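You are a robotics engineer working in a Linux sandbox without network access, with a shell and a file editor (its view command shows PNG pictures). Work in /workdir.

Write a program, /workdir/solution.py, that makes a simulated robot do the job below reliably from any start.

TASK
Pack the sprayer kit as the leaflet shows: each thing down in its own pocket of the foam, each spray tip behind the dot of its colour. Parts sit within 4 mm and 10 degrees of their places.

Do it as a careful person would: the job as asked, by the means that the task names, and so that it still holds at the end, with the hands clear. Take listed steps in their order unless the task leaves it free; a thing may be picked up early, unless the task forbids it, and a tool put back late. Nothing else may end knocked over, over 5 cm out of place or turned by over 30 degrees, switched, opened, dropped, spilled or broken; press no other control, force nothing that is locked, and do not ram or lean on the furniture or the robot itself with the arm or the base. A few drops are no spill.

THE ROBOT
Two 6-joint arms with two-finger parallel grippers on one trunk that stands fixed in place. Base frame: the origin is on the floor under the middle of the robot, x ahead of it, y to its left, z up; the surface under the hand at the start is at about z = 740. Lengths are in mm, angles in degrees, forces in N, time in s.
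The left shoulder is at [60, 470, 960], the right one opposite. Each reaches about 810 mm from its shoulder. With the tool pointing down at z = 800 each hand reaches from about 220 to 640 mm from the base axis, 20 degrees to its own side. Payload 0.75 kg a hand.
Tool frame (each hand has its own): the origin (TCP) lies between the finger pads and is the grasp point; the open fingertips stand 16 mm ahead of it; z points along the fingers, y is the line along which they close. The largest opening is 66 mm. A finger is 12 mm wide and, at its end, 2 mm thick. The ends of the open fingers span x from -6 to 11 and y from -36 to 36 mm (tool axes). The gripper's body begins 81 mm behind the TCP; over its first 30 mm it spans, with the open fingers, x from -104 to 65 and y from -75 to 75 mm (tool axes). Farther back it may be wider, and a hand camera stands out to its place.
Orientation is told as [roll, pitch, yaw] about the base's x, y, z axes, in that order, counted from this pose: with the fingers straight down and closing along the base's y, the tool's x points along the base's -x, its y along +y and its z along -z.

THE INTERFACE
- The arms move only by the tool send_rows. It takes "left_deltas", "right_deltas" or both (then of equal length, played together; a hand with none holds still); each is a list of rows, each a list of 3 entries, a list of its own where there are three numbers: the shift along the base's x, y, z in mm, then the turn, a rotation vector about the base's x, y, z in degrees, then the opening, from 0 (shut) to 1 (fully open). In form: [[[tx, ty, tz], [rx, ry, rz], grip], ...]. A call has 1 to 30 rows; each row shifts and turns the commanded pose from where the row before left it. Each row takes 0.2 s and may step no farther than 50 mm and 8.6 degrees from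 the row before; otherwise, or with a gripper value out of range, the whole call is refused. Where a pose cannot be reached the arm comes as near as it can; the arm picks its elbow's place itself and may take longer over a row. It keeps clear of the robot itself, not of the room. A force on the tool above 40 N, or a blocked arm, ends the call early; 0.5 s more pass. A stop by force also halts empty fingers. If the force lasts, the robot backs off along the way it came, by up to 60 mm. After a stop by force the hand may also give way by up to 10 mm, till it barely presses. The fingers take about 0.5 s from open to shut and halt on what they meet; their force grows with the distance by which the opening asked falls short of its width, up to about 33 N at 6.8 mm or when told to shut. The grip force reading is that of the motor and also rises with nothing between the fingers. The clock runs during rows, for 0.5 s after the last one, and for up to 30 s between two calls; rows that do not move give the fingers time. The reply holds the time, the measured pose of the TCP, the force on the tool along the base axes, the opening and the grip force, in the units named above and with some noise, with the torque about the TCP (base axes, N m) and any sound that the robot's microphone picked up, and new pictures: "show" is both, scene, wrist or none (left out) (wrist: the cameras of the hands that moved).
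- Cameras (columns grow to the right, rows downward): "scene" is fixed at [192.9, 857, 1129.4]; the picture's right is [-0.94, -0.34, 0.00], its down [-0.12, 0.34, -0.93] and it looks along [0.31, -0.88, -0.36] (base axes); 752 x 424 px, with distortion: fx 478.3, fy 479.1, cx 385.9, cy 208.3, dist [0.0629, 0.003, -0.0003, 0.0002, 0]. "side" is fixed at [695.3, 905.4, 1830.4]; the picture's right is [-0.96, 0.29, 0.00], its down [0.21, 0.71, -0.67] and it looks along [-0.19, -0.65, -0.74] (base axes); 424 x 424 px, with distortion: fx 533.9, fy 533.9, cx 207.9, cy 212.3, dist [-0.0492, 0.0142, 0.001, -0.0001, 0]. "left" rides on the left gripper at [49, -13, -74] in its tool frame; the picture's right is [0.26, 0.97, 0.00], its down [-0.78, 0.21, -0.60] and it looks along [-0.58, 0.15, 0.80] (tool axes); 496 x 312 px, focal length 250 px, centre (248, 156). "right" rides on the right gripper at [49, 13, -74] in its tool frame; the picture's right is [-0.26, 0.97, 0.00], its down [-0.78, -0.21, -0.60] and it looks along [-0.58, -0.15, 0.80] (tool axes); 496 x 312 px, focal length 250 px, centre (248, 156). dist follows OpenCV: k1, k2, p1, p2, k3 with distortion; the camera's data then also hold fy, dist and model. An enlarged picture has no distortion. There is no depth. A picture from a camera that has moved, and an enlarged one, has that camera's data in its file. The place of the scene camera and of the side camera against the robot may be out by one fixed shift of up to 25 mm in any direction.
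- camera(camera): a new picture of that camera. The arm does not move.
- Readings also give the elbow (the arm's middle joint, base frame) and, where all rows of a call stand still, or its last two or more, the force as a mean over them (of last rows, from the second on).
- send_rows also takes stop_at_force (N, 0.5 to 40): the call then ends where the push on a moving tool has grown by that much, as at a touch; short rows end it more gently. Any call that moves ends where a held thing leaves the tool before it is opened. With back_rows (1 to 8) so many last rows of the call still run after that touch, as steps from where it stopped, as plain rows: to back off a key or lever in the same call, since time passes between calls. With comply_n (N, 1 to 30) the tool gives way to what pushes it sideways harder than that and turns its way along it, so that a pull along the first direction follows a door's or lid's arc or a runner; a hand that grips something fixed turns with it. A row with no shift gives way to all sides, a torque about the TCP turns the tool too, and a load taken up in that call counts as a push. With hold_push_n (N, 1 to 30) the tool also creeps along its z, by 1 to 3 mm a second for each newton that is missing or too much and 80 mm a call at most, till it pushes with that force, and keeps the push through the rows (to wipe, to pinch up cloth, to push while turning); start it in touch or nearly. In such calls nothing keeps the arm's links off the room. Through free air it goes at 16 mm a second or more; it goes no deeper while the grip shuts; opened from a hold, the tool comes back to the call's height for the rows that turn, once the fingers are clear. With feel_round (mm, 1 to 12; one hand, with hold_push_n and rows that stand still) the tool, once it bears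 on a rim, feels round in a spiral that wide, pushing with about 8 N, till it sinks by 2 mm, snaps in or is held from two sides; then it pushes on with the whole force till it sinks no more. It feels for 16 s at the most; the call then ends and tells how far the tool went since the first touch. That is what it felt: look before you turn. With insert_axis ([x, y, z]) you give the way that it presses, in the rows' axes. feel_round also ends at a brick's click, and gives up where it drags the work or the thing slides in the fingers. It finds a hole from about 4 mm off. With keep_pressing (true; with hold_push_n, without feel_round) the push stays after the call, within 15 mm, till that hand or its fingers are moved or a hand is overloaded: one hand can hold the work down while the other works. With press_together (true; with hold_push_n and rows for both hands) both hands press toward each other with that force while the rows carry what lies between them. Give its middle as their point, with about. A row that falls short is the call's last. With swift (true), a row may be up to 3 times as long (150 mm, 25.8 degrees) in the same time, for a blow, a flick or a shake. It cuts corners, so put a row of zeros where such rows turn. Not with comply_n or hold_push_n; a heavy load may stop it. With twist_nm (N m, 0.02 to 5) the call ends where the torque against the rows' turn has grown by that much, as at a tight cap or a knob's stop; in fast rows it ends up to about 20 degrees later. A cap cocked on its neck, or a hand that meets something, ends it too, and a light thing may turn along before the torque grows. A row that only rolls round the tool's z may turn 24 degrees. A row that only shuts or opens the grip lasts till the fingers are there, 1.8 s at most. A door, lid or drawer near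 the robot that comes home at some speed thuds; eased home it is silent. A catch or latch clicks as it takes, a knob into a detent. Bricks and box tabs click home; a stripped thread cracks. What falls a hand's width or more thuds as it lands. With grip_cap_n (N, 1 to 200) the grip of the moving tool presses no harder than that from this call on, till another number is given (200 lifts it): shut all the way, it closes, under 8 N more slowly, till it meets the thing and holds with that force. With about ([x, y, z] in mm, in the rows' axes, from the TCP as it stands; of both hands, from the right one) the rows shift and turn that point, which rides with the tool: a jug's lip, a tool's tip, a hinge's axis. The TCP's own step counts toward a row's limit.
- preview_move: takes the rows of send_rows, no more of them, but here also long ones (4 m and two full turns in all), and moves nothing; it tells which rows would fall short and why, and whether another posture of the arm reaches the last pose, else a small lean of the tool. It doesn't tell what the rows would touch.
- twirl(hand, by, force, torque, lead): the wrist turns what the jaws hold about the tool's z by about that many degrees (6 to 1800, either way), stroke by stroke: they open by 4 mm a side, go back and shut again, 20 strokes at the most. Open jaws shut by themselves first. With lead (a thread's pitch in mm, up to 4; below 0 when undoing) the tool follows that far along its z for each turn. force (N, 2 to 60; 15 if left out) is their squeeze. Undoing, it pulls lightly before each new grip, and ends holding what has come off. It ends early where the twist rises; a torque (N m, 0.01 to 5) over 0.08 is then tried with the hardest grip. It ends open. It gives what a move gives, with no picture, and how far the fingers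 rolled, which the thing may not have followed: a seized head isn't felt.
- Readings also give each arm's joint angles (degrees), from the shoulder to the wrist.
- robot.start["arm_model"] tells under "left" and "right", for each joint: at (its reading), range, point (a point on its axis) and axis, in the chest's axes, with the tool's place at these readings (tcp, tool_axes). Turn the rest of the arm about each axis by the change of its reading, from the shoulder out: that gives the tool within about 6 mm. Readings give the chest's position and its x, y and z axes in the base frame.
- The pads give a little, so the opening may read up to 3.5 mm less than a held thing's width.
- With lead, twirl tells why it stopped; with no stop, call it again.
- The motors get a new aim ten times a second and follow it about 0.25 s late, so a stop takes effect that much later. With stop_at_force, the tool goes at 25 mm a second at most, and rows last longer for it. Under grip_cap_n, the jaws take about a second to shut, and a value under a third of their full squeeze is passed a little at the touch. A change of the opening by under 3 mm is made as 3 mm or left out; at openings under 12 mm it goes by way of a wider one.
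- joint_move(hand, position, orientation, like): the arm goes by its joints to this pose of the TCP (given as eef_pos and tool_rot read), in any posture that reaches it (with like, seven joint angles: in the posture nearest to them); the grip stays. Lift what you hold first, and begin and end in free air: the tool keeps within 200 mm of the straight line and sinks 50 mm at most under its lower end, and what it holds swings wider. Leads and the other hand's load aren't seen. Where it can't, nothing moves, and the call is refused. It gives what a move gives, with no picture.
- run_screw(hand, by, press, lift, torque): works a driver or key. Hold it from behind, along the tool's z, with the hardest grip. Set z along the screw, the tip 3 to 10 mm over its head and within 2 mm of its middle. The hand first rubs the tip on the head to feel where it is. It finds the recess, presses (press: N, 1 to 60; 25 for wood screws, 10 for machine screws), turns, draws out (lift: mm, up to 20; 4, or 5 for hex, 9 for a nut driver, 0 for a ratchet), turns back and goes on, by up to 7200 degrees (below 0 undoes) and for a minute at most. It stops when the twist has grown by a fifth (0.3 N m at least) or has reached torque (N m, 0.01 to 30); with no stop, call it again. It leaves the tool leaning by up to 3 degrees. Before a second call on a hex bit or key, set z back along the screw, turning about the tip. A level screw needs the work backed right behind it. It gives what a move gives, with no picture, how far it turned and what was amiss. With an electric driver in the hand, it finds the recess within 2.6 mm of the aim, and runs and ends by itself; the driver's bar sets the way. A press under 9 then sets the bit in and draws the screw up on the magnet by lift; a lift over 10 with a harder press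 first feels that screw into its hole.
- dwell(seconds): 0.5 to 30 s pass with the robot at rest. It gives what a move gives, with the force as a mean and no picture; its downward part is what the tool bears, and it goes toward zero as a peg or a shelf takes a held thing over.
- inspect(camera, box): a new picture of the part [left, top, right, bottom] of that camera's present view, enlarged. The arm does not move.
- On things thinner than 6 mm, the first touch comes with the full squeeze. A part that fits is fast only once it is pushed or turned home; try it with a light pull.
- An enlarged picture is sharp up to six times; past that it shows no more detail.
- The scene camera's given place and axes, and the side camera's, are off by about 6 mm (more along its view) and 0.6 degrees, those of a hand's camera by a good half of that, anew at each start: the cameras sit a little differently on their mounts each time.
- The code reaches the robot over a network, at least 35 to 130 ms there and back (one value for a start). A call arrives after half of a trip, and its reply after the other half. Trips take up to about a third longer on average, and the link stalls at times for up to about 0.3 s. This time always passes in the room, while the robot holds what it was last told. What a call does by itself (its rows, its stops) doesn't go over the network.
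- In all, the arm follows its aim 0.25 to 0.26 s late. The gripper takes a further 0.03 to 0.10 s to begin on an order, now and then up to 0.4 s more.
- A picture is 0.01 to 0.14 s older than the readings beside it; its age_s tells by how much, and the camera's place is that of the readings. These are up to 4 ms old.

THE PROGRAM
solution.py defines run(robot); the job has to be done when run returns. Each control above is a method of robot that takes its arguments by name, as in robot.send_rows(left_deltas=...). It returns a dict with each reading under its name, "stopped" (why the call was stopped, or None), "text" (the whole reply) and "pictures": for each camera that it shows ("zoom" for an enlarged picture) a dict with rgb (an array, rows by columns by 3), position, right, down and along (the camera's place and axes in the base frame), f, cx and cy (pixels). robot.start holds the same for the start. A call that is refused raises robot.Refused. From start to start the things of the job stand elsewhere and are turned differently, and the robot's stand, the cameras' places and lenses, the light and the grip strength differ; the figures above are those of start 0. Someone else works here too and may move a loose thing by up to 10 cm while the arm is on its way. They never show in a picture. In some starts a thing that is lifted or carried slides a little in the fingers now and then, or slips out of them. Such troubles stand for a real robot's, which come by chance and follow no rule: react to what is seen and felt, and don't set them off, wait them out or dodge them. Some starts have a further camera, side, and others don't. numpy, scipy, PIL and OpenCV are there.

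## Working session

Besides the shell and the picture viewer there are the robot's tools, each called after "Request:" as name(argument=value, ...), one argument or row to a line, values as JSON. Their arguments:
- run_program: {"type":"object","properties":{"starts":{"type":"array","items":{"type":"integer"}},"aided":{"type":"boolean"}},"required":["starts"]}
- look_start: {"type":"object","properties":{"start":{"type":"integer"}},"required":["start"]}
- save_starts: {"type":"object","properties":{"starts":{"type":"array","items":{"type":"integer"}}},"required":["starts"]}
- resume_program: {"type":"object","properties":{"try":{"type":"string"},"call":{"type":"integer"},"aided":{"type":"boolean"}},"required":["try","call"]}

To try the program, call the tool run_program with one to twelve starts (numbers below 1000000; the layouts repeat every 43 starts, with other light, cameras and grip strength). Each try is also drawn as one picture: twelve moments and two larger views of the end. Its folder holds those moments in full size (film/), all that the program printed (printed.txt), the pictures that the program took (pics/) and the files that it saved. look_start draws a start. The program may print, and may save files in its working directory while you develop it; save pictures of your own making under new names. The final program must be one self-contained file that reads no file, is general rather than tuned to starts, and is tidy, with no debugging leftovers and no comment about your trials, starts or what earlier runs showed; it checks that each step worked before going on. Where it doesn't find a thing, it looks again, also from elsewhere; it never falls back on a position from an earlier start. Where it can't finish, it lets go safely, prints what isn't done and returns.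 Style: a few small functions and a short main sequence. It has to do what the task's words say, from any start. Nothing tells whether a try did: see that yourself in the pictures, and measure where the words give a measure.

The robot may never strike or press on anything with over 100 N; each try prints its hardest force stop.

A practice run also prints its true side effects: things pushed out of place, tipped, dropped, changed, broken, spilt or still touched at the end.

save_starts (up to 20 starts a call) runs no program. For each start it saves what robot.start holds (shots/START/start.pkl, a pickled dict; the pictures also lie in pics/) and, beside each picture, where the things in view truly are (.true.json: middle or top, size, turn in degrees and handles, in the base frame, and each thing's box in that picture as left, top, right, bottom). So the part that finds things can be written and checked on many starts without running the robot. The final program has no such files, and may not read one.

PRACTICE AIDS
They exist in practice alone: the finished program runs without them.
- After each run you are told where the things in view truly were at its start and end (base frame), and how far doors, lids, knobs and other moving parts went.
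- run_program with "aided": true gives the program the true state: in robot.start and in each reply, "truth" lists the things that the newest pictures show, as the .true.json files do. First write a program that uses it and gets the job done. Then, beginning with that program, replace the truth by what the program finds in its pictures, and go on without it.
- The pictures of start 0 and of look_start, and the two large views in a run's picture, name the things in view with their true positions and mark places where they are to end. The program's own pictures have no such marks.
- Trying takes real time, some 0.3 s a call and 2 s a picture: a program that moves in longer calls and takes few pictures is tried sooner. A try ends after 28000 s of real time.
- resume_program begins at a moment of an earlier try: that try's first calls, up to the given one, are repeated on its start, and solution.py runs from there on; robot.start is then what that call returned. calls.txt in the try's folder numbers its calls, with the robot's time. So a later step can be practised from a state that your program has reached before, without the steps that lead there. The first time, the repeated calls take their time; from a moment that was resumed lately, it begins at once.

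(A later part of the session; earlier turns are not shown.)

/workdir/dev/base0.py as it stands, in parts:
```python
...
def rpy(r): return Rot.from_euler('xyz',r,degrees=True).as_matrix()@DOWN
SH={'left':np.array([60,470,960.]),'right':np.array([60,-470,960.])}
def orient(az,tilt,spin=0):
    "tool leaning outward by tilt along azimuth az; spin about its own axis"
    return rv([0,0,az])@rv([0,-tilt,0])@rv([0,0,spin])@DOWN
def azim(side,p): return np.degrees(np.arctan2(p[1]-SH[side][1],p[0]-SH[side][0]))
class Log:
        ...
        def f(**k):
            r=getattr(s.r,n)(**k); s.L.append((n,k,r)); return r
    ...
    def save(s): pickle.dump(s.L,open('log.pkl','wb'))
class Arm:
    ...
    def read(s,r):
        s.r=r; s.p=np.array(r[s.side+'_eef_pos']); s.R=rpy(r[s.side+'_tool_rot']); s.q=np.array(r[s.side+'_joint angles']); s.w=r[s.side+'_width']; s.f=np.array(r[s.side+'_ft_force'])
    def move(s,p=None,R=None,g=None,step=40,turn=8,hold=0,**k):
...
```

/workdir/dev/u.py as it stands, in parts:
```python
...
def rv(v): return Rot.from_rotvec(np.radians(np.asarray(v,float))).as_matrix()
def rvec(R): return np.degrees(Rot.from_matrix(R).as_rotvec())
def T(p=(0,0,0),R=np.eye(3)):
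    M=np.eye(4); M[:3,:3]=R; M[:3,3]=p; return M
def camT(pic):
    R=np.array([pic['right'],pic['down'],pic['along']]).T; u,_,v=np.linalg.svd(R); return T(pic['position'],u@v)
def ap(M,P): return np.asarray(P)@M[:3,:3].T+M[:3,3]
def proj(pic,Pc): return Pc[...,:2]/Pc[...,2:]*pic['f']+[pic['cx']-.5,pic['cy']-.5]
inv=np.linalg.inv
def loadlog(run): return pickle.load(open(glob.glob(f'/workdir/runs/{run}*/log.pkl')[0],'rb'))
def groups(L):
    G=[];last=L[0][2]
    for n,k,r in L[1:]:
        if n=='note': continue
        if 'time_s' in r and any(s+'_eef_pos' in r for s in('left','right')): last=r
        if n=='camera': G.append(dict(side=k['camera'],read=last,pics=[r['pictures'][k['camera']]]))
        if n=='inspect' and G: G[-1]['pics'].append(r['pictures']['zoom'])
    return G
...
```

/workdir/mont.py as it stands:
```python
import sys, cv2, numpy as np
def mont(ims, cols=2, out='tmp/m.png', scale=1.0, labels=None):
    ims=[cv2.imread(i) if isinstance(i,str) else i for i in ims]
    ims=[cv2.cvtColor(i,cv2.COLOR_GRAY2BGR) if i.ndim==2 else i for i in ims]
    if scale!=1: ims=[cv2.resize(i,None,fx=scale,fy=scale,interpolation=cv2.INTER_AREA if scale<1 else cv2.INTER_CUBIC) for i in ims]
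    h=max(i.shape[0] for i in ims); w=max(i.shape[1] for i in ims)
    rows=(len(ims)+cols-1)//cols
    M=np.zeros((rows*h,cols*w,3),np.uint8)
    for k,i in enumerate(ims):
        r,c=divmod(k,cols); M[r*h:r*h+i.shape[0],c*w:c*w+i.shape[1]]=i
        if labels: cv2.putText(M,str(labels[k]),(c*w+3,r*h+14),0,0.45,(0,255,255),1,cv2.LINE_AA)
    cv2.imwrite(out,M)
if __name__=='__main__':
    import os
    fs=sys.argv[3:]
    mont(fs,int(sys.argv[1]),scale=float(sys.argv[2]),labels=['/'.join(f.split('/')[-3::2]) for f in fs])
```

View /workdir/tmp/m.png

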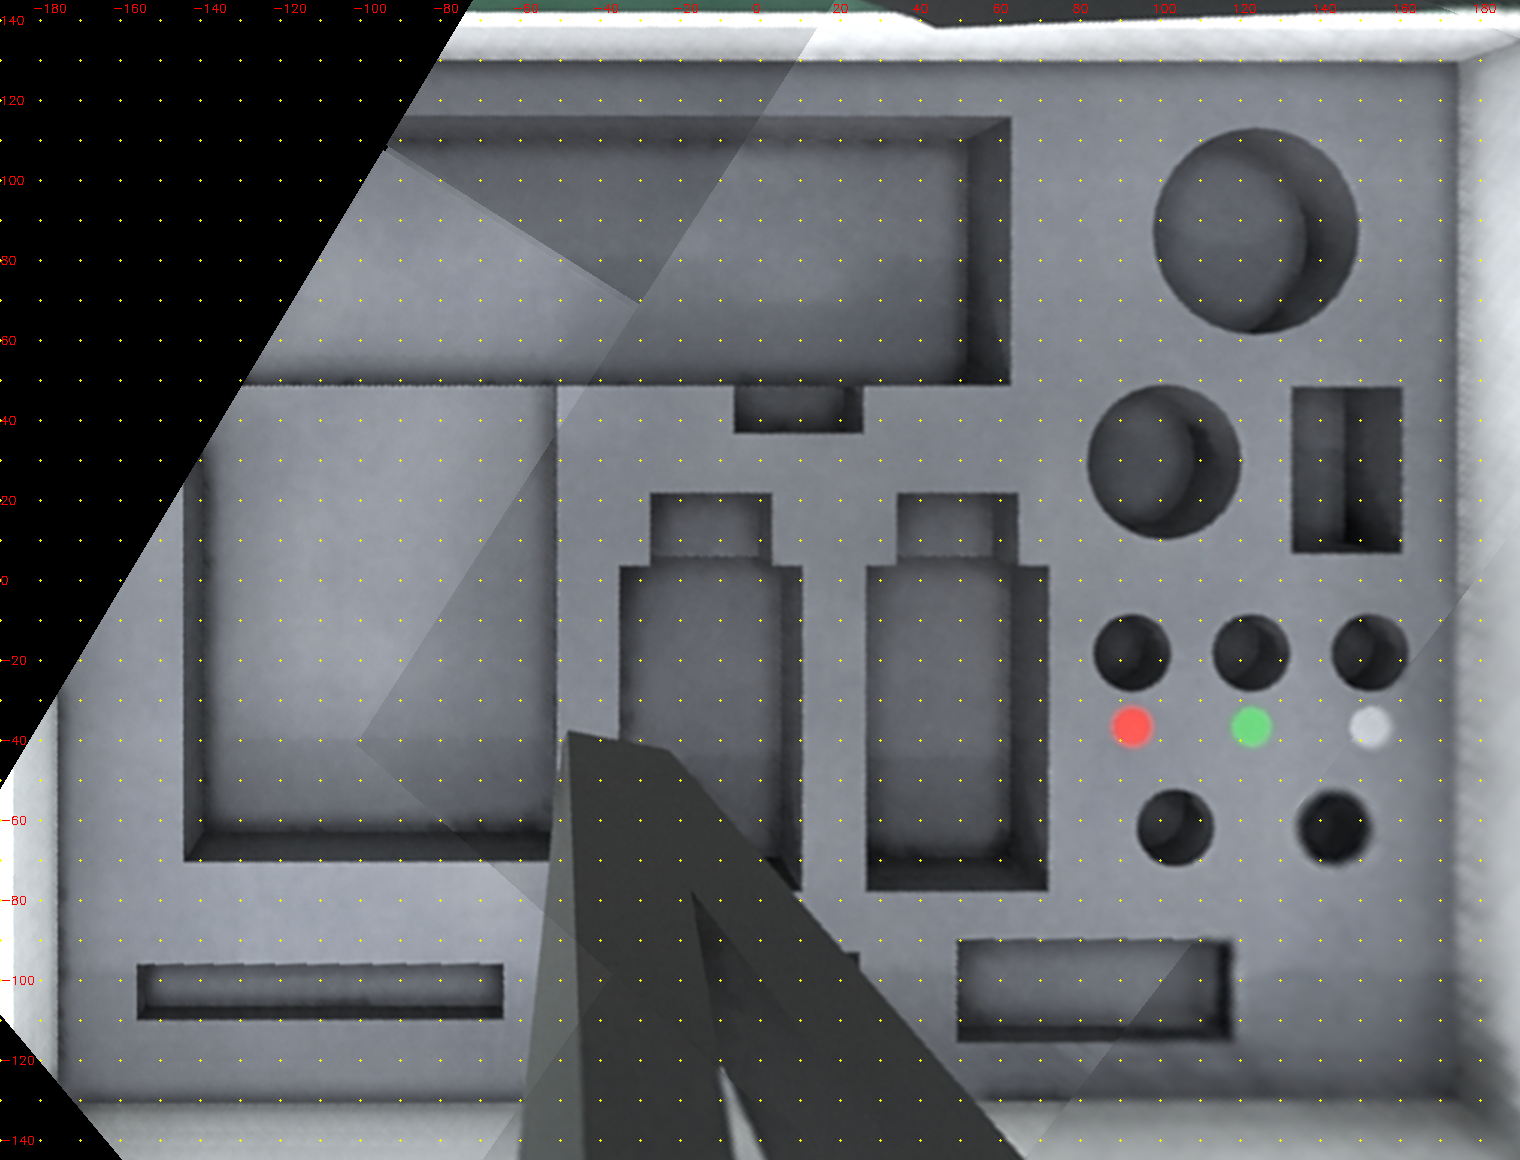

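```bash
cd /workdir; cat > tmp/b3.py <<'EOF'
import sys; sys.path.insert(0,'dev')
from u import *
from scipy.sparse import lil_matrix
L=loadlog('004'); G=groups(L)[:9]
B=T([396,-131,740],rv([0,0,-88]))
par=dict(z=[40.],rim=[179,134,64.],inner=[176,131.],
 barrel=[-162,63,49,116.],handle=[-143,-50.5,-70.],knob=[-6.5,26,37.],
 b1=[-35,10.6,-77.5,3.7],c1=[-27.3,3,22.],b2=[26.5,72,-77.5,3.7],c2=[34.3,64.5,22.],
 brush=[-155.7,-64.2,-109.7,-96.],batt=[-42,24.7,-113,-93.],hank=[49.3,118.5,-115.5,-90.],adap=[133,160.6,7,48.3],
 funnel=[124,87.5,25.7],cup=[101,29.7,19.3],t1=[93,-18,9.7],t2=[122.7,-18,9.7],t3=[152.5,-18,9.7],f1=[104,-62,9.7],f2=[143.7,-62,9.7],
 d1=[93,-36.6,5.2],d2=[122.7,-36.6,5.2],d3=[152.5,-36.6,5.2])
keys=list(par); x0=np.concatenate([par[k] for k in keys]); idx={};i=0
for k in keys: idx[k]=slice(i,i+len(par[k])); i+=len(par[k])
def model(x):
    p={k:x[idx[k]] for k in keys}; q=par; z=p['z'][0]; P=[];N=[];S=[]
    def seg(a,b,a0,b0,n,zz,sg=1):
        m=max(2,int(np.hypot(*(np.subtract(a0,b0)))/3)); t=(np.arange(m)+.5)/m; Ln=np.hypot(*np.subtract(a0,b0)); t=(1.5+t*(Ln-3))/Ln
        P.append(np.c_[np.outer(1-t,a)+np.outer(t,b),np.full(m,zz)]); N.append(np.tile([*n,0],(m,1))); S.append(np.full(m,sg))
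    def poly(f,zz,sg=1):
        a=np.array(f(p));a0=np.array(f(q))
        for i in range(len(a)):
            d=a0[(i+1)%len(a)]-a0[i]; d=d/np.hypot(*d); seg(a[i],a[(i+1)%len(a)],a0[i],a0[(i+1)%len(a)],[d[1],-d[0]],zz,sg)
    R=lambda k:(lambda p:[(p[k][0],p[k][2]),(p[k][1],p[k][2]),(p[k][1],p[k][3]),(p[k][0],p[k][3])])
    for k in('brush','batt','hank','adap'): poly(R(k),z)
    for b,c in(('b1','c1'),('b2','c2')):
        poly(lambda p:[(p[b][0],p[b][2]),(p[b][1],p[b][2]),(p[b][1],p[b][3]),(p[c][1],p[b][3]),(p[c][1],p[c][2]),(p[c][0],p[c][2]),(p[c][0],p[b][3]),(p[b][0],p[b][3])],z)
    def sp(p):
        a,h,k=p['barrel'],p['handle'],p['knob']
        return [(a[0],a[2]),(h[0],a[2]),(h[0],h[2]),(h[1],h[2]),(h[1],a[2]),(k[0],a[2]),(k[0],k[2]),(k[1],k[2]),(k[1],a[2]),(a[1],a[2]),(a[1],a[3]),(a[0],a[3])]
    poly(sp,z)
    C=lambda k:(lambda p:[(-p[k][0],-p[k][1]),(p[k][0],-p[k][1]),(p[k][0],p[k][1]),(-p[k][0],p[k][1])])
    poly(C('rim'),p['rim'][2],-1); poly(C('inner'),z,1)
    for k in keys[-10:]:
        m=int(q[k][2]*2)+6; a=np.arange(m)*2*np.pi/m; n=np.c_[np.cos(a),np.sin(a),0*a]
        P.append(n*p[k][2]+[p[k][0],p[k][1],z]); N.append(n); S.append(np.full(m,-1 if k[0]=='d' else 1))
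    return np.vstack(P),np.vstack(N),np.concatenate(S)
FM=[np.array([(0,215),(162,112),(178,140),(150,312),(0,312)]),np.array([(324,70),(496,72),(496,312),(410,312),(324,105)])]
def match(pic,full,M,P,N,S,w):
    g=cv2.GaussianBlur(pic['rgb'].astype(np.float32).mean(2),(0,0),0.7)
    Pc=ap(M,P); u=proj(pic,Pc); Tn=np.cross([0,0,1],N); t=proj(pic,ap(M,P+.1*Tn))-u; t/=np.linalg.norm(t,axis=1)[:,None]; n=np.c_[t[:,1],-t[:,0]]
    n*=np.sign(((proj(pic,ap(M,P+.1*N))-u)*n).sum(1))[:,None]
    m=np.zeros((312,496),np.uint8); cv2.fillPoly(m,FM,1); uf=np.clip(proj(full,Pc),0,[495,311]).astype(int)
    cam=inv(M)[:3,3]; k=(64-P[:,2])/(cam[2]-P[:,2]); h=P+k[:,None]*(cam-P); vis=((abs(h[:,0])<175)&(abs(h[:,1])<130))|(P[:,2]>60)
    ok=(Pc[:,2]>20)&(u>w+2).all(1)&(u<np.array([494,310])-w).all(1)&(m[uf[:,1],uf[:,0]]==0)&vis
    s=np.arange(-w-1,w+1.01,.25); pr=0
    for o in(-1,0,1):
        q=u[:,None]+s[None,:,None]*n[:,None]+o*t[:,None]; pr=pr+map_coordinates(g,[q[...,1],q[...,0]],order=1,mode='nearest')/3
    d=(pr[:,4:]-pr[:,:-4])*S[:,None]; ss=s[2:-2]; j=np.clip(d.argmax(1),2,len(ss)-3); r=np.arange(len(u))
    a,b,c=d[r,j-2],d[r,j],d[r,j+2]; off=ss[j]+.5*np.clip(.5*(a-c)/np.minimum(a-2*b+c,-1e-6),-1,1)
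    ok&=(b>5)&(abs(off)<w)
    return np.where(ok)[0],(u+off[:,None]*n)[ok],n[ok]
Ms=[inv(camT(g['pics'][0]))@B for g in G]
P,N,S=model(x0)
def score(pic,M): 
    i,q,n=match(pic,pic,M,P,N,S,2); return (abs(((proj(pic,ap(M,P[i]))-q)*n).sum(1))<.7).sum()
def fit(g,M,ws,pics):
    for w in ws:
        mt=[(p,*match(p,g['pics'][0],M,P,N,S,w)) for p in pics]
        def res(x):
            MM=T(x[:3],rv(x[3:]))@M; return np.concatenate([((proj(p,ap(MM,P[i]))-q)*n).sum(1) for p,i,q,n in mt]+[x*.01])
        x=least_squares(res,np.zeros(6),loss='cauchy',f_scale=w/4).x; M=T(x[:3],rv(x[3:]))@M
    return M
for k,g in enumerate(G):
    c=[fit(g,T(R=rv([a,b,0]))@Ms[k],(10,6,3,2),g['pics'][:1]) for a in(-2,2) for b in(-2,0,2)]
    sc=[score(g['pics'][0],m) for m in c]; Ms[k]=fit(g,c[np.argmax(sc)],(3,2),g['pics']); print(k,sc)
x=x0.copy()
for it,w in enumerate((4,3,2)):
    P,N,S=model(x)
    mt=[(k,p,*match(p,g['pics'][0],Ms[k],P,N,S,w)) for k,g in enumerate(G) for p in g['pics'][1:]]
    def res(v):
        Pn=model(v[:len(x)])[0]; y=v[len(x):].reshape(-1,6); MM=[T(a[:3],rv(a[3:]))@m for a,m in zip(y,Ms)]
        return np.concatenate([((proj(p,ap(MM[k],Pn[i]))-q)*n).sum(1) for k,p,i,q,n in mt]+[(v[idx['rim']]-[179,134,64])*[100,1,100],(v[:len(x)]-x0)*.01])
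    r=least_squares(res,np.r_[x,np.zeros(6*len(G))],loss='cauchy',f_scale=.4,max_nfev=15); x=r.x[:len(x)]
    Ms=[T(a[:3],rv(a[3:]))@m for a,m in zip(r.x[len(x):].reshape(-1,6),Ms)]; print(np.median(abs(r.fun)),len(r.fun))
for k in keys:
    v=x[idx[k]]; print(k,v,((v[0]+v[1])/2,(v[2]+v[3])/2,v[1]-v[0],v[3]-v[2]) if len(v)==4 else '')
for k,g in enumerate(G):
    Ct=B@inv(Ms[k]); Cn=camT(g['pics'][0]); print(k,g['read']['right_joint angles'],Ct[:3,3]-Cn[:3,3],rvec(Ct[:3,:3]@Cn[:3,:3].T))
pickle.dump((x,idx,Ms),open('tmp/box.pkl','wb'))
EOF
time python tmp/b3.py | sed 's/np.float64//g'
```

```text
0 [np.int64(186), np.int64(366), np.int64(267), np.int64(321), np.int64(815), np.int64(815)]
1 [np.int64(347), np.int64(347), np.int64(167), np.int64(278), np.int64(898), np.int64(898)]
2 [np.int64(290), np.int64(269), np.int64(201), np.int64(284), np.int64(672), np.int64(672)]
3 [np.int64(254), np.int64(326), np.int64(113), np.int64(296), np.int64(813), np.int64(813)]
4 [np.int64(220), np.int64(204), np.int64(82), np.int64(296), np.int64(505), np.int64(505)]
5 [np.int64(776), np.int64(774), np.int64(774), np.int64(242), np.int64(774), np.int64(774)]
6 [np.int64(133), np.int64(129), np.int64(195), np.int64(385), np.int64(385), np.int64(385)]
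7 [np.int64(360), np.int64(177), np.int64(159), np.int64(712), np.int64(712), np.int64(252)]
8 [np.int64(879), np.int64(392), np.int64(331), np.int64(879), np.int64(879), np.int64(313)]
0.07050826551540891 9130
0.07040634367760315 9277
0.06991243684635007 9348
z [37.92] 
rim [179.   134.05  64.89] 
inner [175.95 130.88] 
barrel [-163.07   63.42   49.14  116.9 ] ((-49.828594179393015), (83.01884193141196), (226.4912414095358), (67.75272078059311))
handle [-144.28  -50.52  -70.27] 
knob [-6.24 26.39 37.21] 
b1 [-34.96  11.12 -78.01   4.06] ((-11.92250517442448), (-36.975032740347245), (46.07591758285891), (82.0698996133504))
c1 [-27.22   3.41  22.38] 
b2 [ 26.99  73.11 -77.99   4.12] ((50.051322762399806), (-36.9378246426761), (46.12485473628896), (82.11354454741424))
c2 [34.71 65.42 22.41] 
brush [-155.96  -63.94 -110.    -95.86] ((-109.95419717101018), (-102.93237885845329), (92.01887725335962), (14.136469408954994))
batt [ -41.48   25.55 -112.85  -93.05] ((-7.962540394424883), (-102.9479279753505), (67.031515313834), (19.802638027363813))
hank [  49.97  120.06 -116.03  -89.81] ((85.01477575390287), (-102.91754496335602), (70.08345479918265), (26.217098692354526))
adap [133.96 162.14   7.    49.08] ((148.04836821025367), (28.040551450691137), (28.176080793845216), (42.087097251094654))
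funnel [125.05  88.02  25.94] 
cup [102.05  30.05  19.46] 
t1 [ 94.05 -17.94   9.81] 
t2 [124.04 -17.94   9.82] 
t3 [154.05 -17.94   9.83] 
f1 [105.04 -61.94   9.79] 
f2 [145.08 -61.95   9.86] 
d1 [ 93.98 -36.47   5.38] 
d2 [124.03 -36.5    5.21] 
d3 [154.12 -36.5    4.98] 
0 [44.9, 35.1, 0.0, 39.9, 0.6, 114.7, 0.4] [-0.59  4.41 -2.11] [-0.87 -1.9  -0.51]
1 [44.9, 8.9, 0.0, 91.8, 0.6, 80.9, -0.4] [ 1.16  3.64 -1.57] [-0.9  -1.86  0.4 ]
2 [40.7, 28.9, 0.0, 70.6, 0.3, 95.3, -0.3] [-0.11  3.23 -2.43] [-1.05 -1.86  0.35]
3 [47.8, 14.7, 0.0, 93.7, 0.5, 73.0, -0.5] [ 0.58  3.41 -1.37] [-0.71 -1.88  0.68]
4 [35.3, 15.2, 0.0, 99.9, 0.6, 64.1, -0.6] [ 0.76  2.53 -1.27] [-1.07 -1.63  0.9 ]
5 [35.0, 16.1, 0.0, 99.6, 1.0, 64.9, -60.8] [-1.27  4.1   0.17] [-0.9  -1.28  0.92]
6 [35.6, 16.1, 0.0, 99.6, -0.5, 64.2, 60.4] [ 0.13 -0.01 -2.27] [-1.42 -1.7   0.93]
7 [45.4, 29.3, 0.0, 60.0, -1.0, 81.0, 100.2] [ 0.24  0.05 -1.99] [-1.46 -1.94 -0.05]
8 [45.4, 24.8, 0.0, 71.7, -0.9, 66.8, 150.6] [-2.89  0.24 -1.1 ] [-1.5  -1.57  0.16]
real	0m21.460s
user	0m28.028s
sys	0m0.463s
```

```bash
cd /workdir; cat >> dev/base0.py <<'EOF'
SG={'left':-1,'right':1}
def Rz(a): return rv([0,0,a])
def Ry(a): return rv([0,a,0])
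def fk(side,q):
    s=SG[side]; A=Rz(s*q[0]); w=SH[side]+A@(Ry(q[1])@[60,0,300]+Ry(q[1]+q[2])@[0,0,300])
    R=A@Ry(q[1]+q[2])@Rz(s*q[3])@Ry(q[4])@Rz(s*q[5]); return w+199.7*R[:,2],R
def ik(side,p,R):
    s=SG[side]; w=p-199.7*R[:,2]-SH[side]; az=np.degrees(np.arctan2(w[1],w[0])); r=np.hypot(w[0],w[1]); d=np.linalg.norm(w); a=np.hypot(60,300); off=np.degrees(np.arctan2(60,300))
    c=(d*d-a*a-9e4)/(600*a)
    if abs(c)>1: return None
    e=np.arccos(c); q1=np.degrees(np.arctan2(r,w[2])-np.arctan2(300*np.sin(e),a+300*np.cos(e)))-off; q2=np.degrees(e)+off
    W=(Rz(az)@Ry(q1+q2)).T@R; q3,q4,q5=Rot.from_matrix(W).as_euler('ZYZ',degrees=True)
    return np.array([s*az,q1,q2,s*q3,q4,s*q5])
def okq(q): return q is not None and abs(q[0])<120 and -60<q[1]<66 and 25<q[2]<165 and abs(q[3])<80 and 10<q[4]<120 and abs(q[5])<168
def jmove(A,q1,hold=2):
    q0=ik(A.side,A.cp,A.cR); n=int(max(abs(q1-q0)*[1.6,1.6,1.6,1.5,1.5,1.5])/7)+2; rows=[]
    for t in np.linspace(0,1,n+1)[1:]:
        p,R=fk(A.side,q0+(q1-q0)*t); rows.append([(p-A.cp).tolist(),rvec(R@A.cR.T).tolist(),A.g]); A.cp,A.cR=p,R
    sc=max(max(np.linalg.norm(r[0])/49,np.linalg.norm(r[1])/8.5) for r in rows)
    if sc>1: rows=[[(np.array(r[0])/2).tolist(),(np.array(r[1])/2).tolist(),r[2]] for r in rows for _ in(0,1)]
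    rows+=[[[0,0,0],[0,0,0],A.g]]*hold
    for i in range(0,len(rows),30):
        r=A.robot.send_rows(**{A.side+'_deltas':rows[i:i+30]}); A.read(r)
        if r['stopped']: print('STOPPED',r['stopped'])
def zoomat(robot,side,pic,P,half):
    d=np.array(P)-pic['position']; u=pic['cx']+pic['f']*(d@pic['right'])/(d@pic['along']); v=pic['cy']+pic['f']*(d@pic['down'])/(d@pic['along'])
    h,w=pic['rgb'].shape[:2]; s=max(half*pic['f']/(d@pic['along']),h/12)
    b=[int(np.clip(u-s,0,w-20)),int(np.clip(v-s,0,h-20)),int(np.clip(u+s,20,w)),int(np.clip(v+s,20,h))]
    return robot.inspect(camera=side,box=b)
EOF
cat > dev/e2.py <<'EOF'
def run(robot):
    robot=Log(robot); rng=np.random.default_rng(int(robot.start['left_eef_pos'][0]))
    arms={s:Arm(robot,s) for s in SH}
    c=np.array([t for t in robot.start['truth'] if t['name']=='kit box'][0]['centre'])
    def park(s): jmove(arms[s],ik(s,SH[s]+[250,-SG[s]*60,60],orient(-SG[s]*10,0)))
    for s in SH: park(s)
    for s in SH:
        A=arms[s]; n=0
        while n<36:
            p=np.array([rng.uniform(260,c[0]+40),-SG[s]*rng.uniform(-150,400),rng.uniform(900,1080)])
            R=orient(azim(s,p),rng.uniform(-10,45))@rv([rng.uniform(-20,20),0,0])@Rz(rng.uniform(-170,170))
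            q=ik(s,p,R)
            if not okq(q): continue
            d=R.T@(c-p)-[49,13*SG[s],-74]; al=d@[-.58,-.15*SG[s],.8]; u=d@[-.26*SG[s],.97,0]/al; v=d@[-.78,-.21*SG[s],-.6]/al
            if al<0 or abs(u)>.35 or not -.45<v<-.1: continue
            q0=ik(s,A.cp,A.cR)
            if min(fk(s,q0+(q-q0)*t)[0][2] for t in(.25,.5,.75))<890 or max(fk(s,q0+(q-q0)*t)[0][0] for t in(.25,.5,.75))>c[0]+60: continue
            jmove(A,q); n+=1
            robot.camera(camera=s); robot.inspect(camera=s,box=[124,0,372,156])
            if n%6==0:
                for k in range(3):
                    jmove(A,q+rng.normal(0,2,6)); robot.camera(camera=s); robot.inspect(camera=s,box=[124,0,372,156])
        for g in (0.75,0.5,0.25,0.1,0,1):
            r=A.move(g=g,hold=2); robot.camera(camera=s); robot.inspect(camera=s,box=[124,60,372,216])
        park(s)
    robot.save()
EOF
cat dev/base0.py dev/e2.py > solution.py; python - <<'EOF'
exec(open('/workdir/dev/base0.py').read())
for s in range(5):
    d=pickle.load(open(f'/workdir/shots/{s}/start.pkl','rb'))
    for side in SH:
        q=np.delete(d['arm_model'][side]['at'],2); p,R=fk(side,q); pic=d['pictures'][side]
        print(side,np.round(p-d[side+'_eef_pos'],2),np.round(rvec(R@rpy(d[side+'_tool_rot']).T),2),np.round(ik(side,p,R)-q,3), np.round(R.T@(pic['position']-p),1),np.round(R.T@pic['along'],4),np.round(R.T@pic['right'],4))
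EOF
```

```text
left [ 0.12 -0.41  0.21] [-0.04  0.06 -0.03] [ 0.  0. -0. -0.  0.  0.] [ 49.3 -12.8 -74.3] [-0.5772  0.1542  0.8019] [ 0.2563  0.9666 -0.0013]
right [ 0.11  0.35 -0.02] [-0.04  0.05  0.05] [ 0.  0.  0.  0. -0.  0.] [ 48.7  13.3 -73.8] [-0.5776 -0.1521  0.802 ] [-0.2568  0.9665 -0.0016]
left [ 0.18 -0.4  -0.06] [ 0.03  0.08 -0.08] [ 0.  0. -0. -0.  0.  0.] [ 49.4 -12.6 -74.4] [-0.5767  0.1532  0.8025] [2.569e-01 9.664e-01 1.000e-04]
right [-0.03  0.25 -0.12] [0.   0.04 0.08] [ 0.  0. -0. -0. -0.  0.] [ 44.8  11.8 -68.6] [-0.5767 -0.1534  0.8025] [-2.567e-01  9.665e-01  3.000e-04]
left [ 0.09 -0.27 -0.08] [ 0.05  0.04 -0.  ] [ 0.  0. -0. -0. -0.  0.] [ 49.5 -12.7 -74.4] [-0.5775  0.1534  0.8018] [ 2.566e-01  9.665e-01 -2.000e-04]
right [0.22 0.23 0.  ] [-0.01  0.03  0.04] [ 0. -0.  0.  0.  0.  0.] [ 48.9  13.1 -74. ] [-0.5772 -0.1529  0.8022] [-2.566e-01  9.665e-01 -5.000e-04]
left [ 0.03 -0.25 -0.28] [ 0.03  0.   -0.01] [ 0. -0.  0.  0. -0. -0.] [ 49.5 -12.7 -74.5] [-0.5782  0.1528  0.8015] [0.2567 0.9665 0.001 ]
right [ 0.07  0.22 -0.04] [ 0.02 -0.01  0.09] [ 0.  0.  0. -0.  0.  0.] [ 48.8  13.1 -73.7] [-0.578  -0.1542  0.8013] [-2.572e-01  9.663e-01  3.000e-04]
left [ 0.06 -0.14  0.14] [-0.05  0.08 -0.01] [ 0. -0.  0.  0.  0. -0.] [ 48.9 -13.4 -74.4] [-0.5784  0.1529  0.8013] [0.2569 0.9664 0.001 ]
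right [ 0.25  0.29 -0.  ] [-0.02  0.07  0.06] [ 0.  0.  0. -0. -0.  0.] [ 49.6  12.6 -73.9] [-0.5786 -0.1535  0.801 ] [-2.568e-01  9.664e-01 -3.000e-04]
```

Request:
run_program(
  starts=[2,1,5],
  aided=true,
)

```text
start 2: the program ran to its end; ended at 517 s after 387 calls; force stops 0; side effects: none; picture: runs/005_start2/film.png
truly, at the start (base frame, mm): kit box middle [396.0, -131.0, 772.0], turned -88.0 degrees; cordless sprayer middle [522.0, 246.0, 764.0], turned -103.0 degrees; refill bottle middle [398.0, 125.0, 762.0], turned -76.0 degrees; refill bottle middle [298.0, 127.0, 762.0], turned 6.0 degrees; cleaning brush middle [361.0, 293.0, 748.0], turned 69.0 degrees; spare battery middle [386.0, -633.0, 749.0], turned 123.0 degrees; banded cable hank middle [336.0, 386.0, 749.0], turned -169.0 degrees; small funnel middle [521.0, -382.0, 762.0], turned -71.0 degrees; dosing cup middle [475.0, -674.0, 761.0], turned 78.0 degrees; charging adaptor middle [603.0, -189.0, 761.0], turned -90.0 degrees; spray tip middle [422.0, -430.0, 755.0], turned 89.0 degrees; spray tip middle [421.0, -565.0, 755.0], turned -111.0 degrees; spray tip middle [461.0, -409.0, 755.0], turned -120.0 degrees; spare filter middle [517.0, -530.0, 756.0], turned -30.0 degrees; spare filter middle [622.0, -380.0, 756.0], turned 107.0 degrees; kitting board middle [328.0, -460.0, 746.0], turned -90.0 degrees
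truly, at the end (base frame, mm): kit box middle [396.0, -131.0, 772.0], turned -88.0 degrees; cordless sprayer middle [522.0, 246.0, 764.0], turned -103.0 degrees; refill bottle middle [398.0, 125.0, 762.0], turned -76.0 degrees; refill bottle middle [298.0, 127.0, 762.0], turned 6.0 degrees; cleaning brush middle [361.0, 293.0, 748.0], turned 69.0 degrees; spare battery middle [386.0, -633.0, 749.0], turned 123.0 degrees; banded cable hank middle [336.0, 386.0, 749.0], turned -169.0 degrees; small funnel middle [521.0, -382.0, 762.0], turned -71.0 degrees; dosing cup middle [475.0, -674.0, 761.0], turned 78.0 degrees; charging adaptor middle [603.0, -189.0, 761.0], turned -90.0 degrees; spray tip middle [422.0, -430.0, 755.0], turned 89.0 degrees; spray tip middle [421.0, -565.0, 755.0], turned -111.0 degrees; spray tip middle [461.0, -409.0, 755.0], turned -120.0 degrees; spare filter middle [517.0, -530.0, 756.0], turned -30.0 degrees; spare filter middle [622.0, -380.0, 756.0], turned 107.0 degrees; kitting board middle [328.0, -460.0, 746.0], turned -90.0 degrees

start 1: the program ran to its end; ended at 524 s after 390 calls; force stops 0; side effects: none; picture: runs/005_start1/film.png
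truly, at the start (base frame, mm): kit box middle [423.0, 24.0, 772.0], turned -90.0 degrees; cordless sprayer middle [453.0, 343.0, 764.0], turned -91.0 degrees; refill bottle middle [416.0, 294.0, 762.0], turned -77.0 degrees; refill bottle middle [293.0, 261.0, 762.0], turned -90.0 degrees; cleaning brush middle [404.0, 517.0, 748.0], turned 60.0 degrees; spare battery middle [242.0, -516.0, 749.0], turned -5.0 degrees; banded cable hank middle [296.0, 361.0, 749.0], turned -115.0 degrees; small funnel middle [515.0, -236.0, 762.0], turned 162.0 degrees; dosing cup middle [543.0, -333.0, 761.0], turned -27.0 degrees; charging adaptor middle [477.0, -466.0, 761.0], turned 52.0 degrees; spray tip middle [416.0, -277.0, 755.0], turned -83.0 degrees; spray tip middle [442.0, -227.0, 755.0], turned 86.0 degrees; spray tip middle [399.0, -231.0, 755.0], turned -63.0 degrees; spare filter middle [251.0, -335.0, 764.0], turned -69.0 degrees; spare filter middle [443.0, -340.0, 756.0], turned -77.0 degrees; kitting board middle [265.0, -297.0, 746.0], turned -96.0 degrees
truly, at the end (base frame, mm): kit box middle [423.0, 24.0, 772.0], turned -90.0 degrees; cordless sprayer middle [453.0, 343.0, 764.0], turned -91.0 degrees; refill bottle middle [416.0, 294.0, 762.0], turned -77.0 degrees; refill bottle middle [293.0, 261.0, 762.0], turned -90.0 degrees; cleaning brush middle [404.0, 517.0, 748.0], turned 60.0 degrees; spare battery middle [242.0, -516.0, 749.0], turned -5.0 degrees; banded cable hank middle [296.0, 361.0, 749.0], turned -115.0 degrees; small funnel middle [515.0, -236.0, 762.0], turned 162.0 degrees; dosing cup middle [543.0, -333.0, 761.0], turned -27.0 degrees; charging adaptor middle [477.0, -466.0, 761.0], turned 52.0 degrees; spray tip middle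 [416.0, -277.0, 755.0], turned -83.0 degrees; spray tip middle [442.0, -227.0, 755.0], turned 86.0 degrees; spray tip middle [399.0, -231.0, 755.0], turned -63.0 degrees; spare filter middle [251.0, -335.0, 764.0], turned -69.0 degrees; spare filter middle [443.0, -340.0, 756.0], turned -77.0 degrees; kitting board middle [265.0, -297.0, 746.0], turned -96.0 degrees

start 5: the program ran to its end; ended at 531 s after 391 calls; force stops 0; side effects: none; picture: runs/005_start5/film.png
truly, at the start (base frame, mm): kit box middle [483.0, -81.0, 772.0], turned -89.0 degrees; cordless sprayer middle [568.0, 275.0, 764.0], turned -90.0 degrees; refill bottle middle [461.0, 181.0, 762.0], turned -119.0 degrees; refill bottle middle [337.0, 233.0, 762.0], turned 117.0 degrees; cleaning brush middle [399.0, 402.0, 748.0], turned 39.0 degrees; spare battery middle [330.0, -456.0, 757.0], turned 50.0 degrees; banded cable hank middle [247.0, 227.0, 749.0], turned -86.0 degrees; small funnel middle [605.0, -332.0, 762.0], turned -165.0 degrees; dosing cup middle [596.0, -416.0, 761.0], turned -18.0 degrees; charging adaptor middle [524.0, -337.0, 761.0], turned -146.0 degrees; spray tip middle [504.0, -400.0, 755.0], turned -139.0 degrees; spray tip middle [579.0, -524.0, 755.0], turned -102.0 degrees; spray tip middle [307.0, -292.0, 755.0], turned -63.0 degrees; spare filter middle [520.0, -512.0, 756.0], turned 20.0 degrees; spare filter middle [296.0, -209.0, 756.0], turned 63.0 degrees; kitting board middle [340.0, -453.0, 746.0], turned -105.0 degrees
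truly, at the end (base frame, mm): kit box middle [483.0, -81.0, 772.0], turned -89.0 degrees; cordless sprayer middle [568.0, 275.0, 764.0], turned -90.0 degrees; refill bottle middle [461.0, 181.0, 762.0], turned -119.0 degrees; refill bottle middle [337.0, 233.0, 762.0], turned 117.0 degrees; cleaning brush middle [399.0, 402.0, 748.0], turned 39.0 degrees; spare battery middle [330.0, -456.0, 757.0], turned 50.0 degrees; banded cable hank middle [247.0, 227.0, 749.0], turned -86.0 degrees; small funnel middle [605.0, -332.0, 762.0], turned -165.0 degrees; dosing cup middle [596.0, -416.0, 761.0], turned -18.0 degrees; charging adaptor middle [524.0, -337.0, 761.0], turned -146.0 degrees; spray tip middle [504.0, -400.0, 755.0], turned -139.0 degrees; spray tip middle [579.0, -524.0, 755.0], turned -102.0 degrees; spray tip middle [307.0, -292.0, 755.0], turned -63.0 degrees; spare filter middle [520.0, -512.0, 756.0], turned 20.0 degrees; spare filter middle [296.0, -209.0, 756.0], turned 63.0 degrees; kitting board middle [340.0, -453.0, 746.0], turned -105.0 degrees
```

```bash
cd /workdir; ls runs; df -h . | tail -1
```

```text
002_start1
003_start0
004_start2
005_start1
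005_start2
005_start5
/dev/vda        252G  2.0G   80G   3% /
```

```bash
cd /workdir; cat > dev/boxfit.py <<'EOF'
from u import *
Z=38.
def _model():
    P=[];N=[];S=[]
    def poly(a,z,sg=1):
        a=np.array(a,float)
        for p,q in zip(a,np.roll(a,-1,0)):
            Ln=np.hypot(*(q-p)); d=(q-p)/Ln; m=max(2,int(Ln/3.5)); t=1.5+(np.arange(m)+.5)/m*(Ln-3)
            P.append(np.c_[p+np.outer(t,d),np.full(m,z)]); N.append(np.tile([d[1],-d[0],0],(m,1))); S.append(np.full(m,sg))
    R=lambda x,y,a,b:[(x-a/2,y-b/2),(x+a/2,y-b/2),(x+a/2,y+b/2),(x-a/2,y+b/2)]
    for r in((-110,-103,92,14),(-8,-103,67,19.9),(85,-103,70,26.1),(148,28,28.1,42.1)): poly(R(*r),Z)
    for x in(-12,50): poly([(x-23,-78),(x+23,-78),(x+23,4),(x+15.3,4),(x+15.3,22.4),(x-15.3,22.4),(x-15.3,4),(x-23,4)],Z)
    poly([(-163.1,49.1),(-144.3,49.1),(-144.3,-70.3),(-50.5,-70.3),(-50.5,49.1),(-6.3,49.1),(-6.3,37.2),(26.3,37.2),(26.3,49.1),(63.4,49.1),(63.4,116.9),(-163.1,116.9)],Z)
    poly(R(0,0,358,268),65,-1); poly(R(0,0,352,261.8),Z)
    for x,y,r in((125,88,25.95),(102,30,19.45),(94,-18,9.82),(124,-18,9.82),(154,-18,9.82),(105,-62,9.82),(145,-62,9.82)):
        m=int(r*2)+6; a=np.arange(m)*2*np.pi/m; n=np.c_[np.cos(a),np.sin(a),0*a]; P.append(n*r+[x,y,Z]); N.append(n); S.append(np.full(m,1))
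    return np.vstack(P),np.vstack(N),np.concatenate(S)
P,N,S=_model()
FM={'right':[np.array([(0,205),(162,105),(185,140),(158,312),(0,312)]),np.array([(318,65),(496,65),(496,312),(402,312),(318,105)])]}
FM['left']=[np.c_[495-a[:,0],a[:,1]] for a in FM['right']]
MASK={}
for s in FM: MASK[s]=cv2.fillPoly(np.zeros((312,496),np.uint8),FM[s],1)
def match(pic,full,side,M,w):
    if 'g' not in pic: pic['g']=cv2.GaussianBlur(pic['rgb'].astype(np.float32).mean(2),(0,0),0.7)
    g=pic['g']
    Pc=ap(M,P); u=proj(pic,Pc); Tn=np.cross([0,0,1],N); t=proj(pic,ap(M,P+.1*Tn))-u; t/=np.linalg.norm(t,axis=1)[:,None]; n=np.c_[t[:,1],-t[:,0]]
    n*=np.sign(((proj(pic,ap(M,P+.1*N))-u)*n).sum(1))[:,None]
    m=MASK[side]; uf=np.clip(proj(full,Pc),0,[495,311]).astype(int)
    cam=inv(M)[:3,3]; k=(65-P[:,2])/(cam[2]-P[:,2]); h=P+k[:,None]*(cam-P); vis=((abs(h[:,0])<175)&(abs(h[:,1])<130))|(P[:,2]>60)
    ok=(Pc[:,2]>20)&(u>w+2).all(1)&(u<np.array([494,310])-w).all(1)&(m[uf[:,1],uf[:,0]]==0)&vis
    I=np.where(ok)[0]; u,n,t=u[I],n[I],t[I]
    s=np.arange(-w-1,w+1.01,.5); pr=0
    for o in(-1,0,1):
        q=u[:,None]+s[None,:,None]*n[:,None]+o*t[:,None]; pr=pr+map_coordinates(g,[q[...,1],q[...,0]],order=1,mode='nearest')/3
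    d=(pr[:,2:]-pr[:,:-2])*S[I,None]; ss=s[1:-1]; j=np.clip(d.argmax(1),1,len(ss)-2); r=np.arange(len(u))
    a,b,c=d[r,j-1],d[r,j],d[r,j+1]; off=ss[j]+.5*np.clip(.5*(a-c)/np.minimum(a-2*b+c,-1e-6),-1,1)
    ok=(b>4)&(abs(off)<w)
    return I[ok],(u+off[:,None]*n)[ok],n[ok],len(I)
def fit(g,M,ws,pics):
    for w in ws:
        mt=[(p,*match(p,g['pics'][0],g['side'],M,w)) for p in pics]
        for it in range(4):
            J=[];r=[]
            for p,i,q,n,_ in mt:
                X=ap(M,P[i]); r.append(((q-proj(p,X))*n).sum(1)); a=np.c_[n,-(n*X[:,:2]).sum(1)/X[:,2]]*(p['f']/X[:,2:]); J.append(np.c_[a,np.radians(np.cross(X,a))])
            J=np.vstack(J);r=np.concatenate(r); W=1/(1+(r/(w/(3+it)))**2)**2; H=J.T@(J*W[:,None])+np.eye(6)*1e-3
            x=np.linalg.solve(H,J.T@(W*r)); M=T(x[:3],rv(x[3:]))@M
    return M,(abs(r)<.7).sum()/max(sum(m[-1] for m in mt),1),(abs(r)<.7).sum(),np.linalg.inv(H)
def findbox(g,B):
    M0=inv(camT(g['pics'][0]))@B
    c=[fit(g,T(R=rv([a,b,0]))@M0,(10,6,3,2),g['pics'][:1]) for a in(0,-3,3) for b in(0,-3,3)]
    return fit(g,max(c,key=lambda a:a[2])[0],(3,2,2),g['pics'])
if __name__=='__main__':
    for run in sys.argv[1:]:
        L=loadlog(run); G=groups(L); t=[t for t in L[0][2]['truth'] if t['name']=='kit box'][0]; B=T([*t['centre'][:2],740],rv([0,0,t['yaw']])); out=[]
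        for g in G:
            if g['read'][g['side']+'_width']<64: continue
            M,fr,n,C=findbox(g,B); out.append(dict(side=g['side'],read={k:v for k,v in g['read'].items() if k not in('pictures','truth')},cam=camT(g['pics'][0]),M=M,fr=fr,n=n,C=C))
        print(run,np.array([o['fr'] for o in out]))
        pickle.dump((B,out),open(f'tmp/cal_{run}.pkl','wb'))
EOF
time python dev/boxfit.py 005_start2 005_start1 005_start5
```

```text
005_start2 [0.99 0.99 1.   1.   1.   0.99 0.97 0.99 0.98 0.99 0.93 0.98 0.93 0.98 0.99 0.99 0.99 1.   1.   0.97 0.98 0.98 0.98 0.5  0.69 0.53 0.99 0.99 1.   0.96 0.99 0.97 1.
 0.97 1.   0.97 1.   0.95 0.99 0.99 1.   0.96 0.98 0.96 0.96 0.99 0.97 0.97 0.93 1.   0.94 0.55 0.91 0.94 0.96 1.   0.94 0.94 1.   1.   0.99 0.99 0.99 0.99 0.97 1.
 1.   0.97 0.96 1.   1.   1.   1.   1.   0.99 1.   0.98 0.91 1.   0.99 1.   1.   1.   0.96 0.97 1.   1.   0.99 0.98 0.99 0.98 1.   1.   0.96 1.   1.   1.   1.   0.99
 0.98 0.94 1.   0.98 1.   0.94 0.98 1.   1.   0.99 0.98]
005_start1 [0.95 0.95 0.99 0.97 0.99 0.94 0.93 0.9  0.93 0.97 0.99 0.93 0.97 0.99 0.97 0.98 0.97 0.98 0.99 0.95 0.99 1.   1.   0.97 0.97 0.96 0.97 0.94 1.   0.97 0.98 0.98 1.
 1.   1.   1.   0.94 1.   0.98 1.   0.99 0.99 1.   1.   1.   0.92 0.96 1.   0.94 0.98 0.86 0.8  0.88 0.81 0.82 0.91 0.97 0.47 0.46 0.48 0.45 0.84 0.5  0.44 0.98 0.95
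 0.98 1.   0.91 1.   0.99 0.99 0.99 0.94 0.38 0.97 0.31 0.95 0.93 0.95 0.94 0.93 0.99 0.98 0.98 0.97 0.97 1.   1.   0.99 0.99 0.91 1.   0.98 1.   1.   0.39 0.39 0.36
 0.95 0.99 0.28 0.93 0.9  1.   0.96 0.99 0.99 0.96 0.95]
005_start5 [0.97 0.92 0.93 0.98 0.37 0.56 0.54 0.9  0.84 0.9  0.47 0.89 0.9  0.88 0.95 0.93 0.9  0.95 0.93 0.97 0.96 0.84 0.81 0.94 0.34 0.92 0.91 0.97 0.98 0.89 0.95 0.29 0.49
 0.93 0.49 0.82 0.29 0.86 0.96 0.86 0.94 0.86 0.89 0.87 0.81 0.92 0.97 0.86 0.33 0.9  0.9  0.9  0.85 0.89 0.88 0.92 0.89 0.92 0.85 0.98 1.   1.   1.   0.99 0.92 0.91
 0.95 0.93 0.97 0.94 0.96 0.95 0.96 0.9  0.95 0.96 0.96 0.95 0.91 0.89 0.92 0.91 0.86 0.91 0.92 0.93 0.84 0.93 0.9  0.91 0.95 0.99 0.82 0.94 0.95 0.94 0.95 0.96 0.94
 0.93 0.87 0.99 0.96 0.97 0.86 0.97 0.96 0.95 0.97 0.95]
real	0m55.519s
user	0m55.106s
sys	0m0.329s
```

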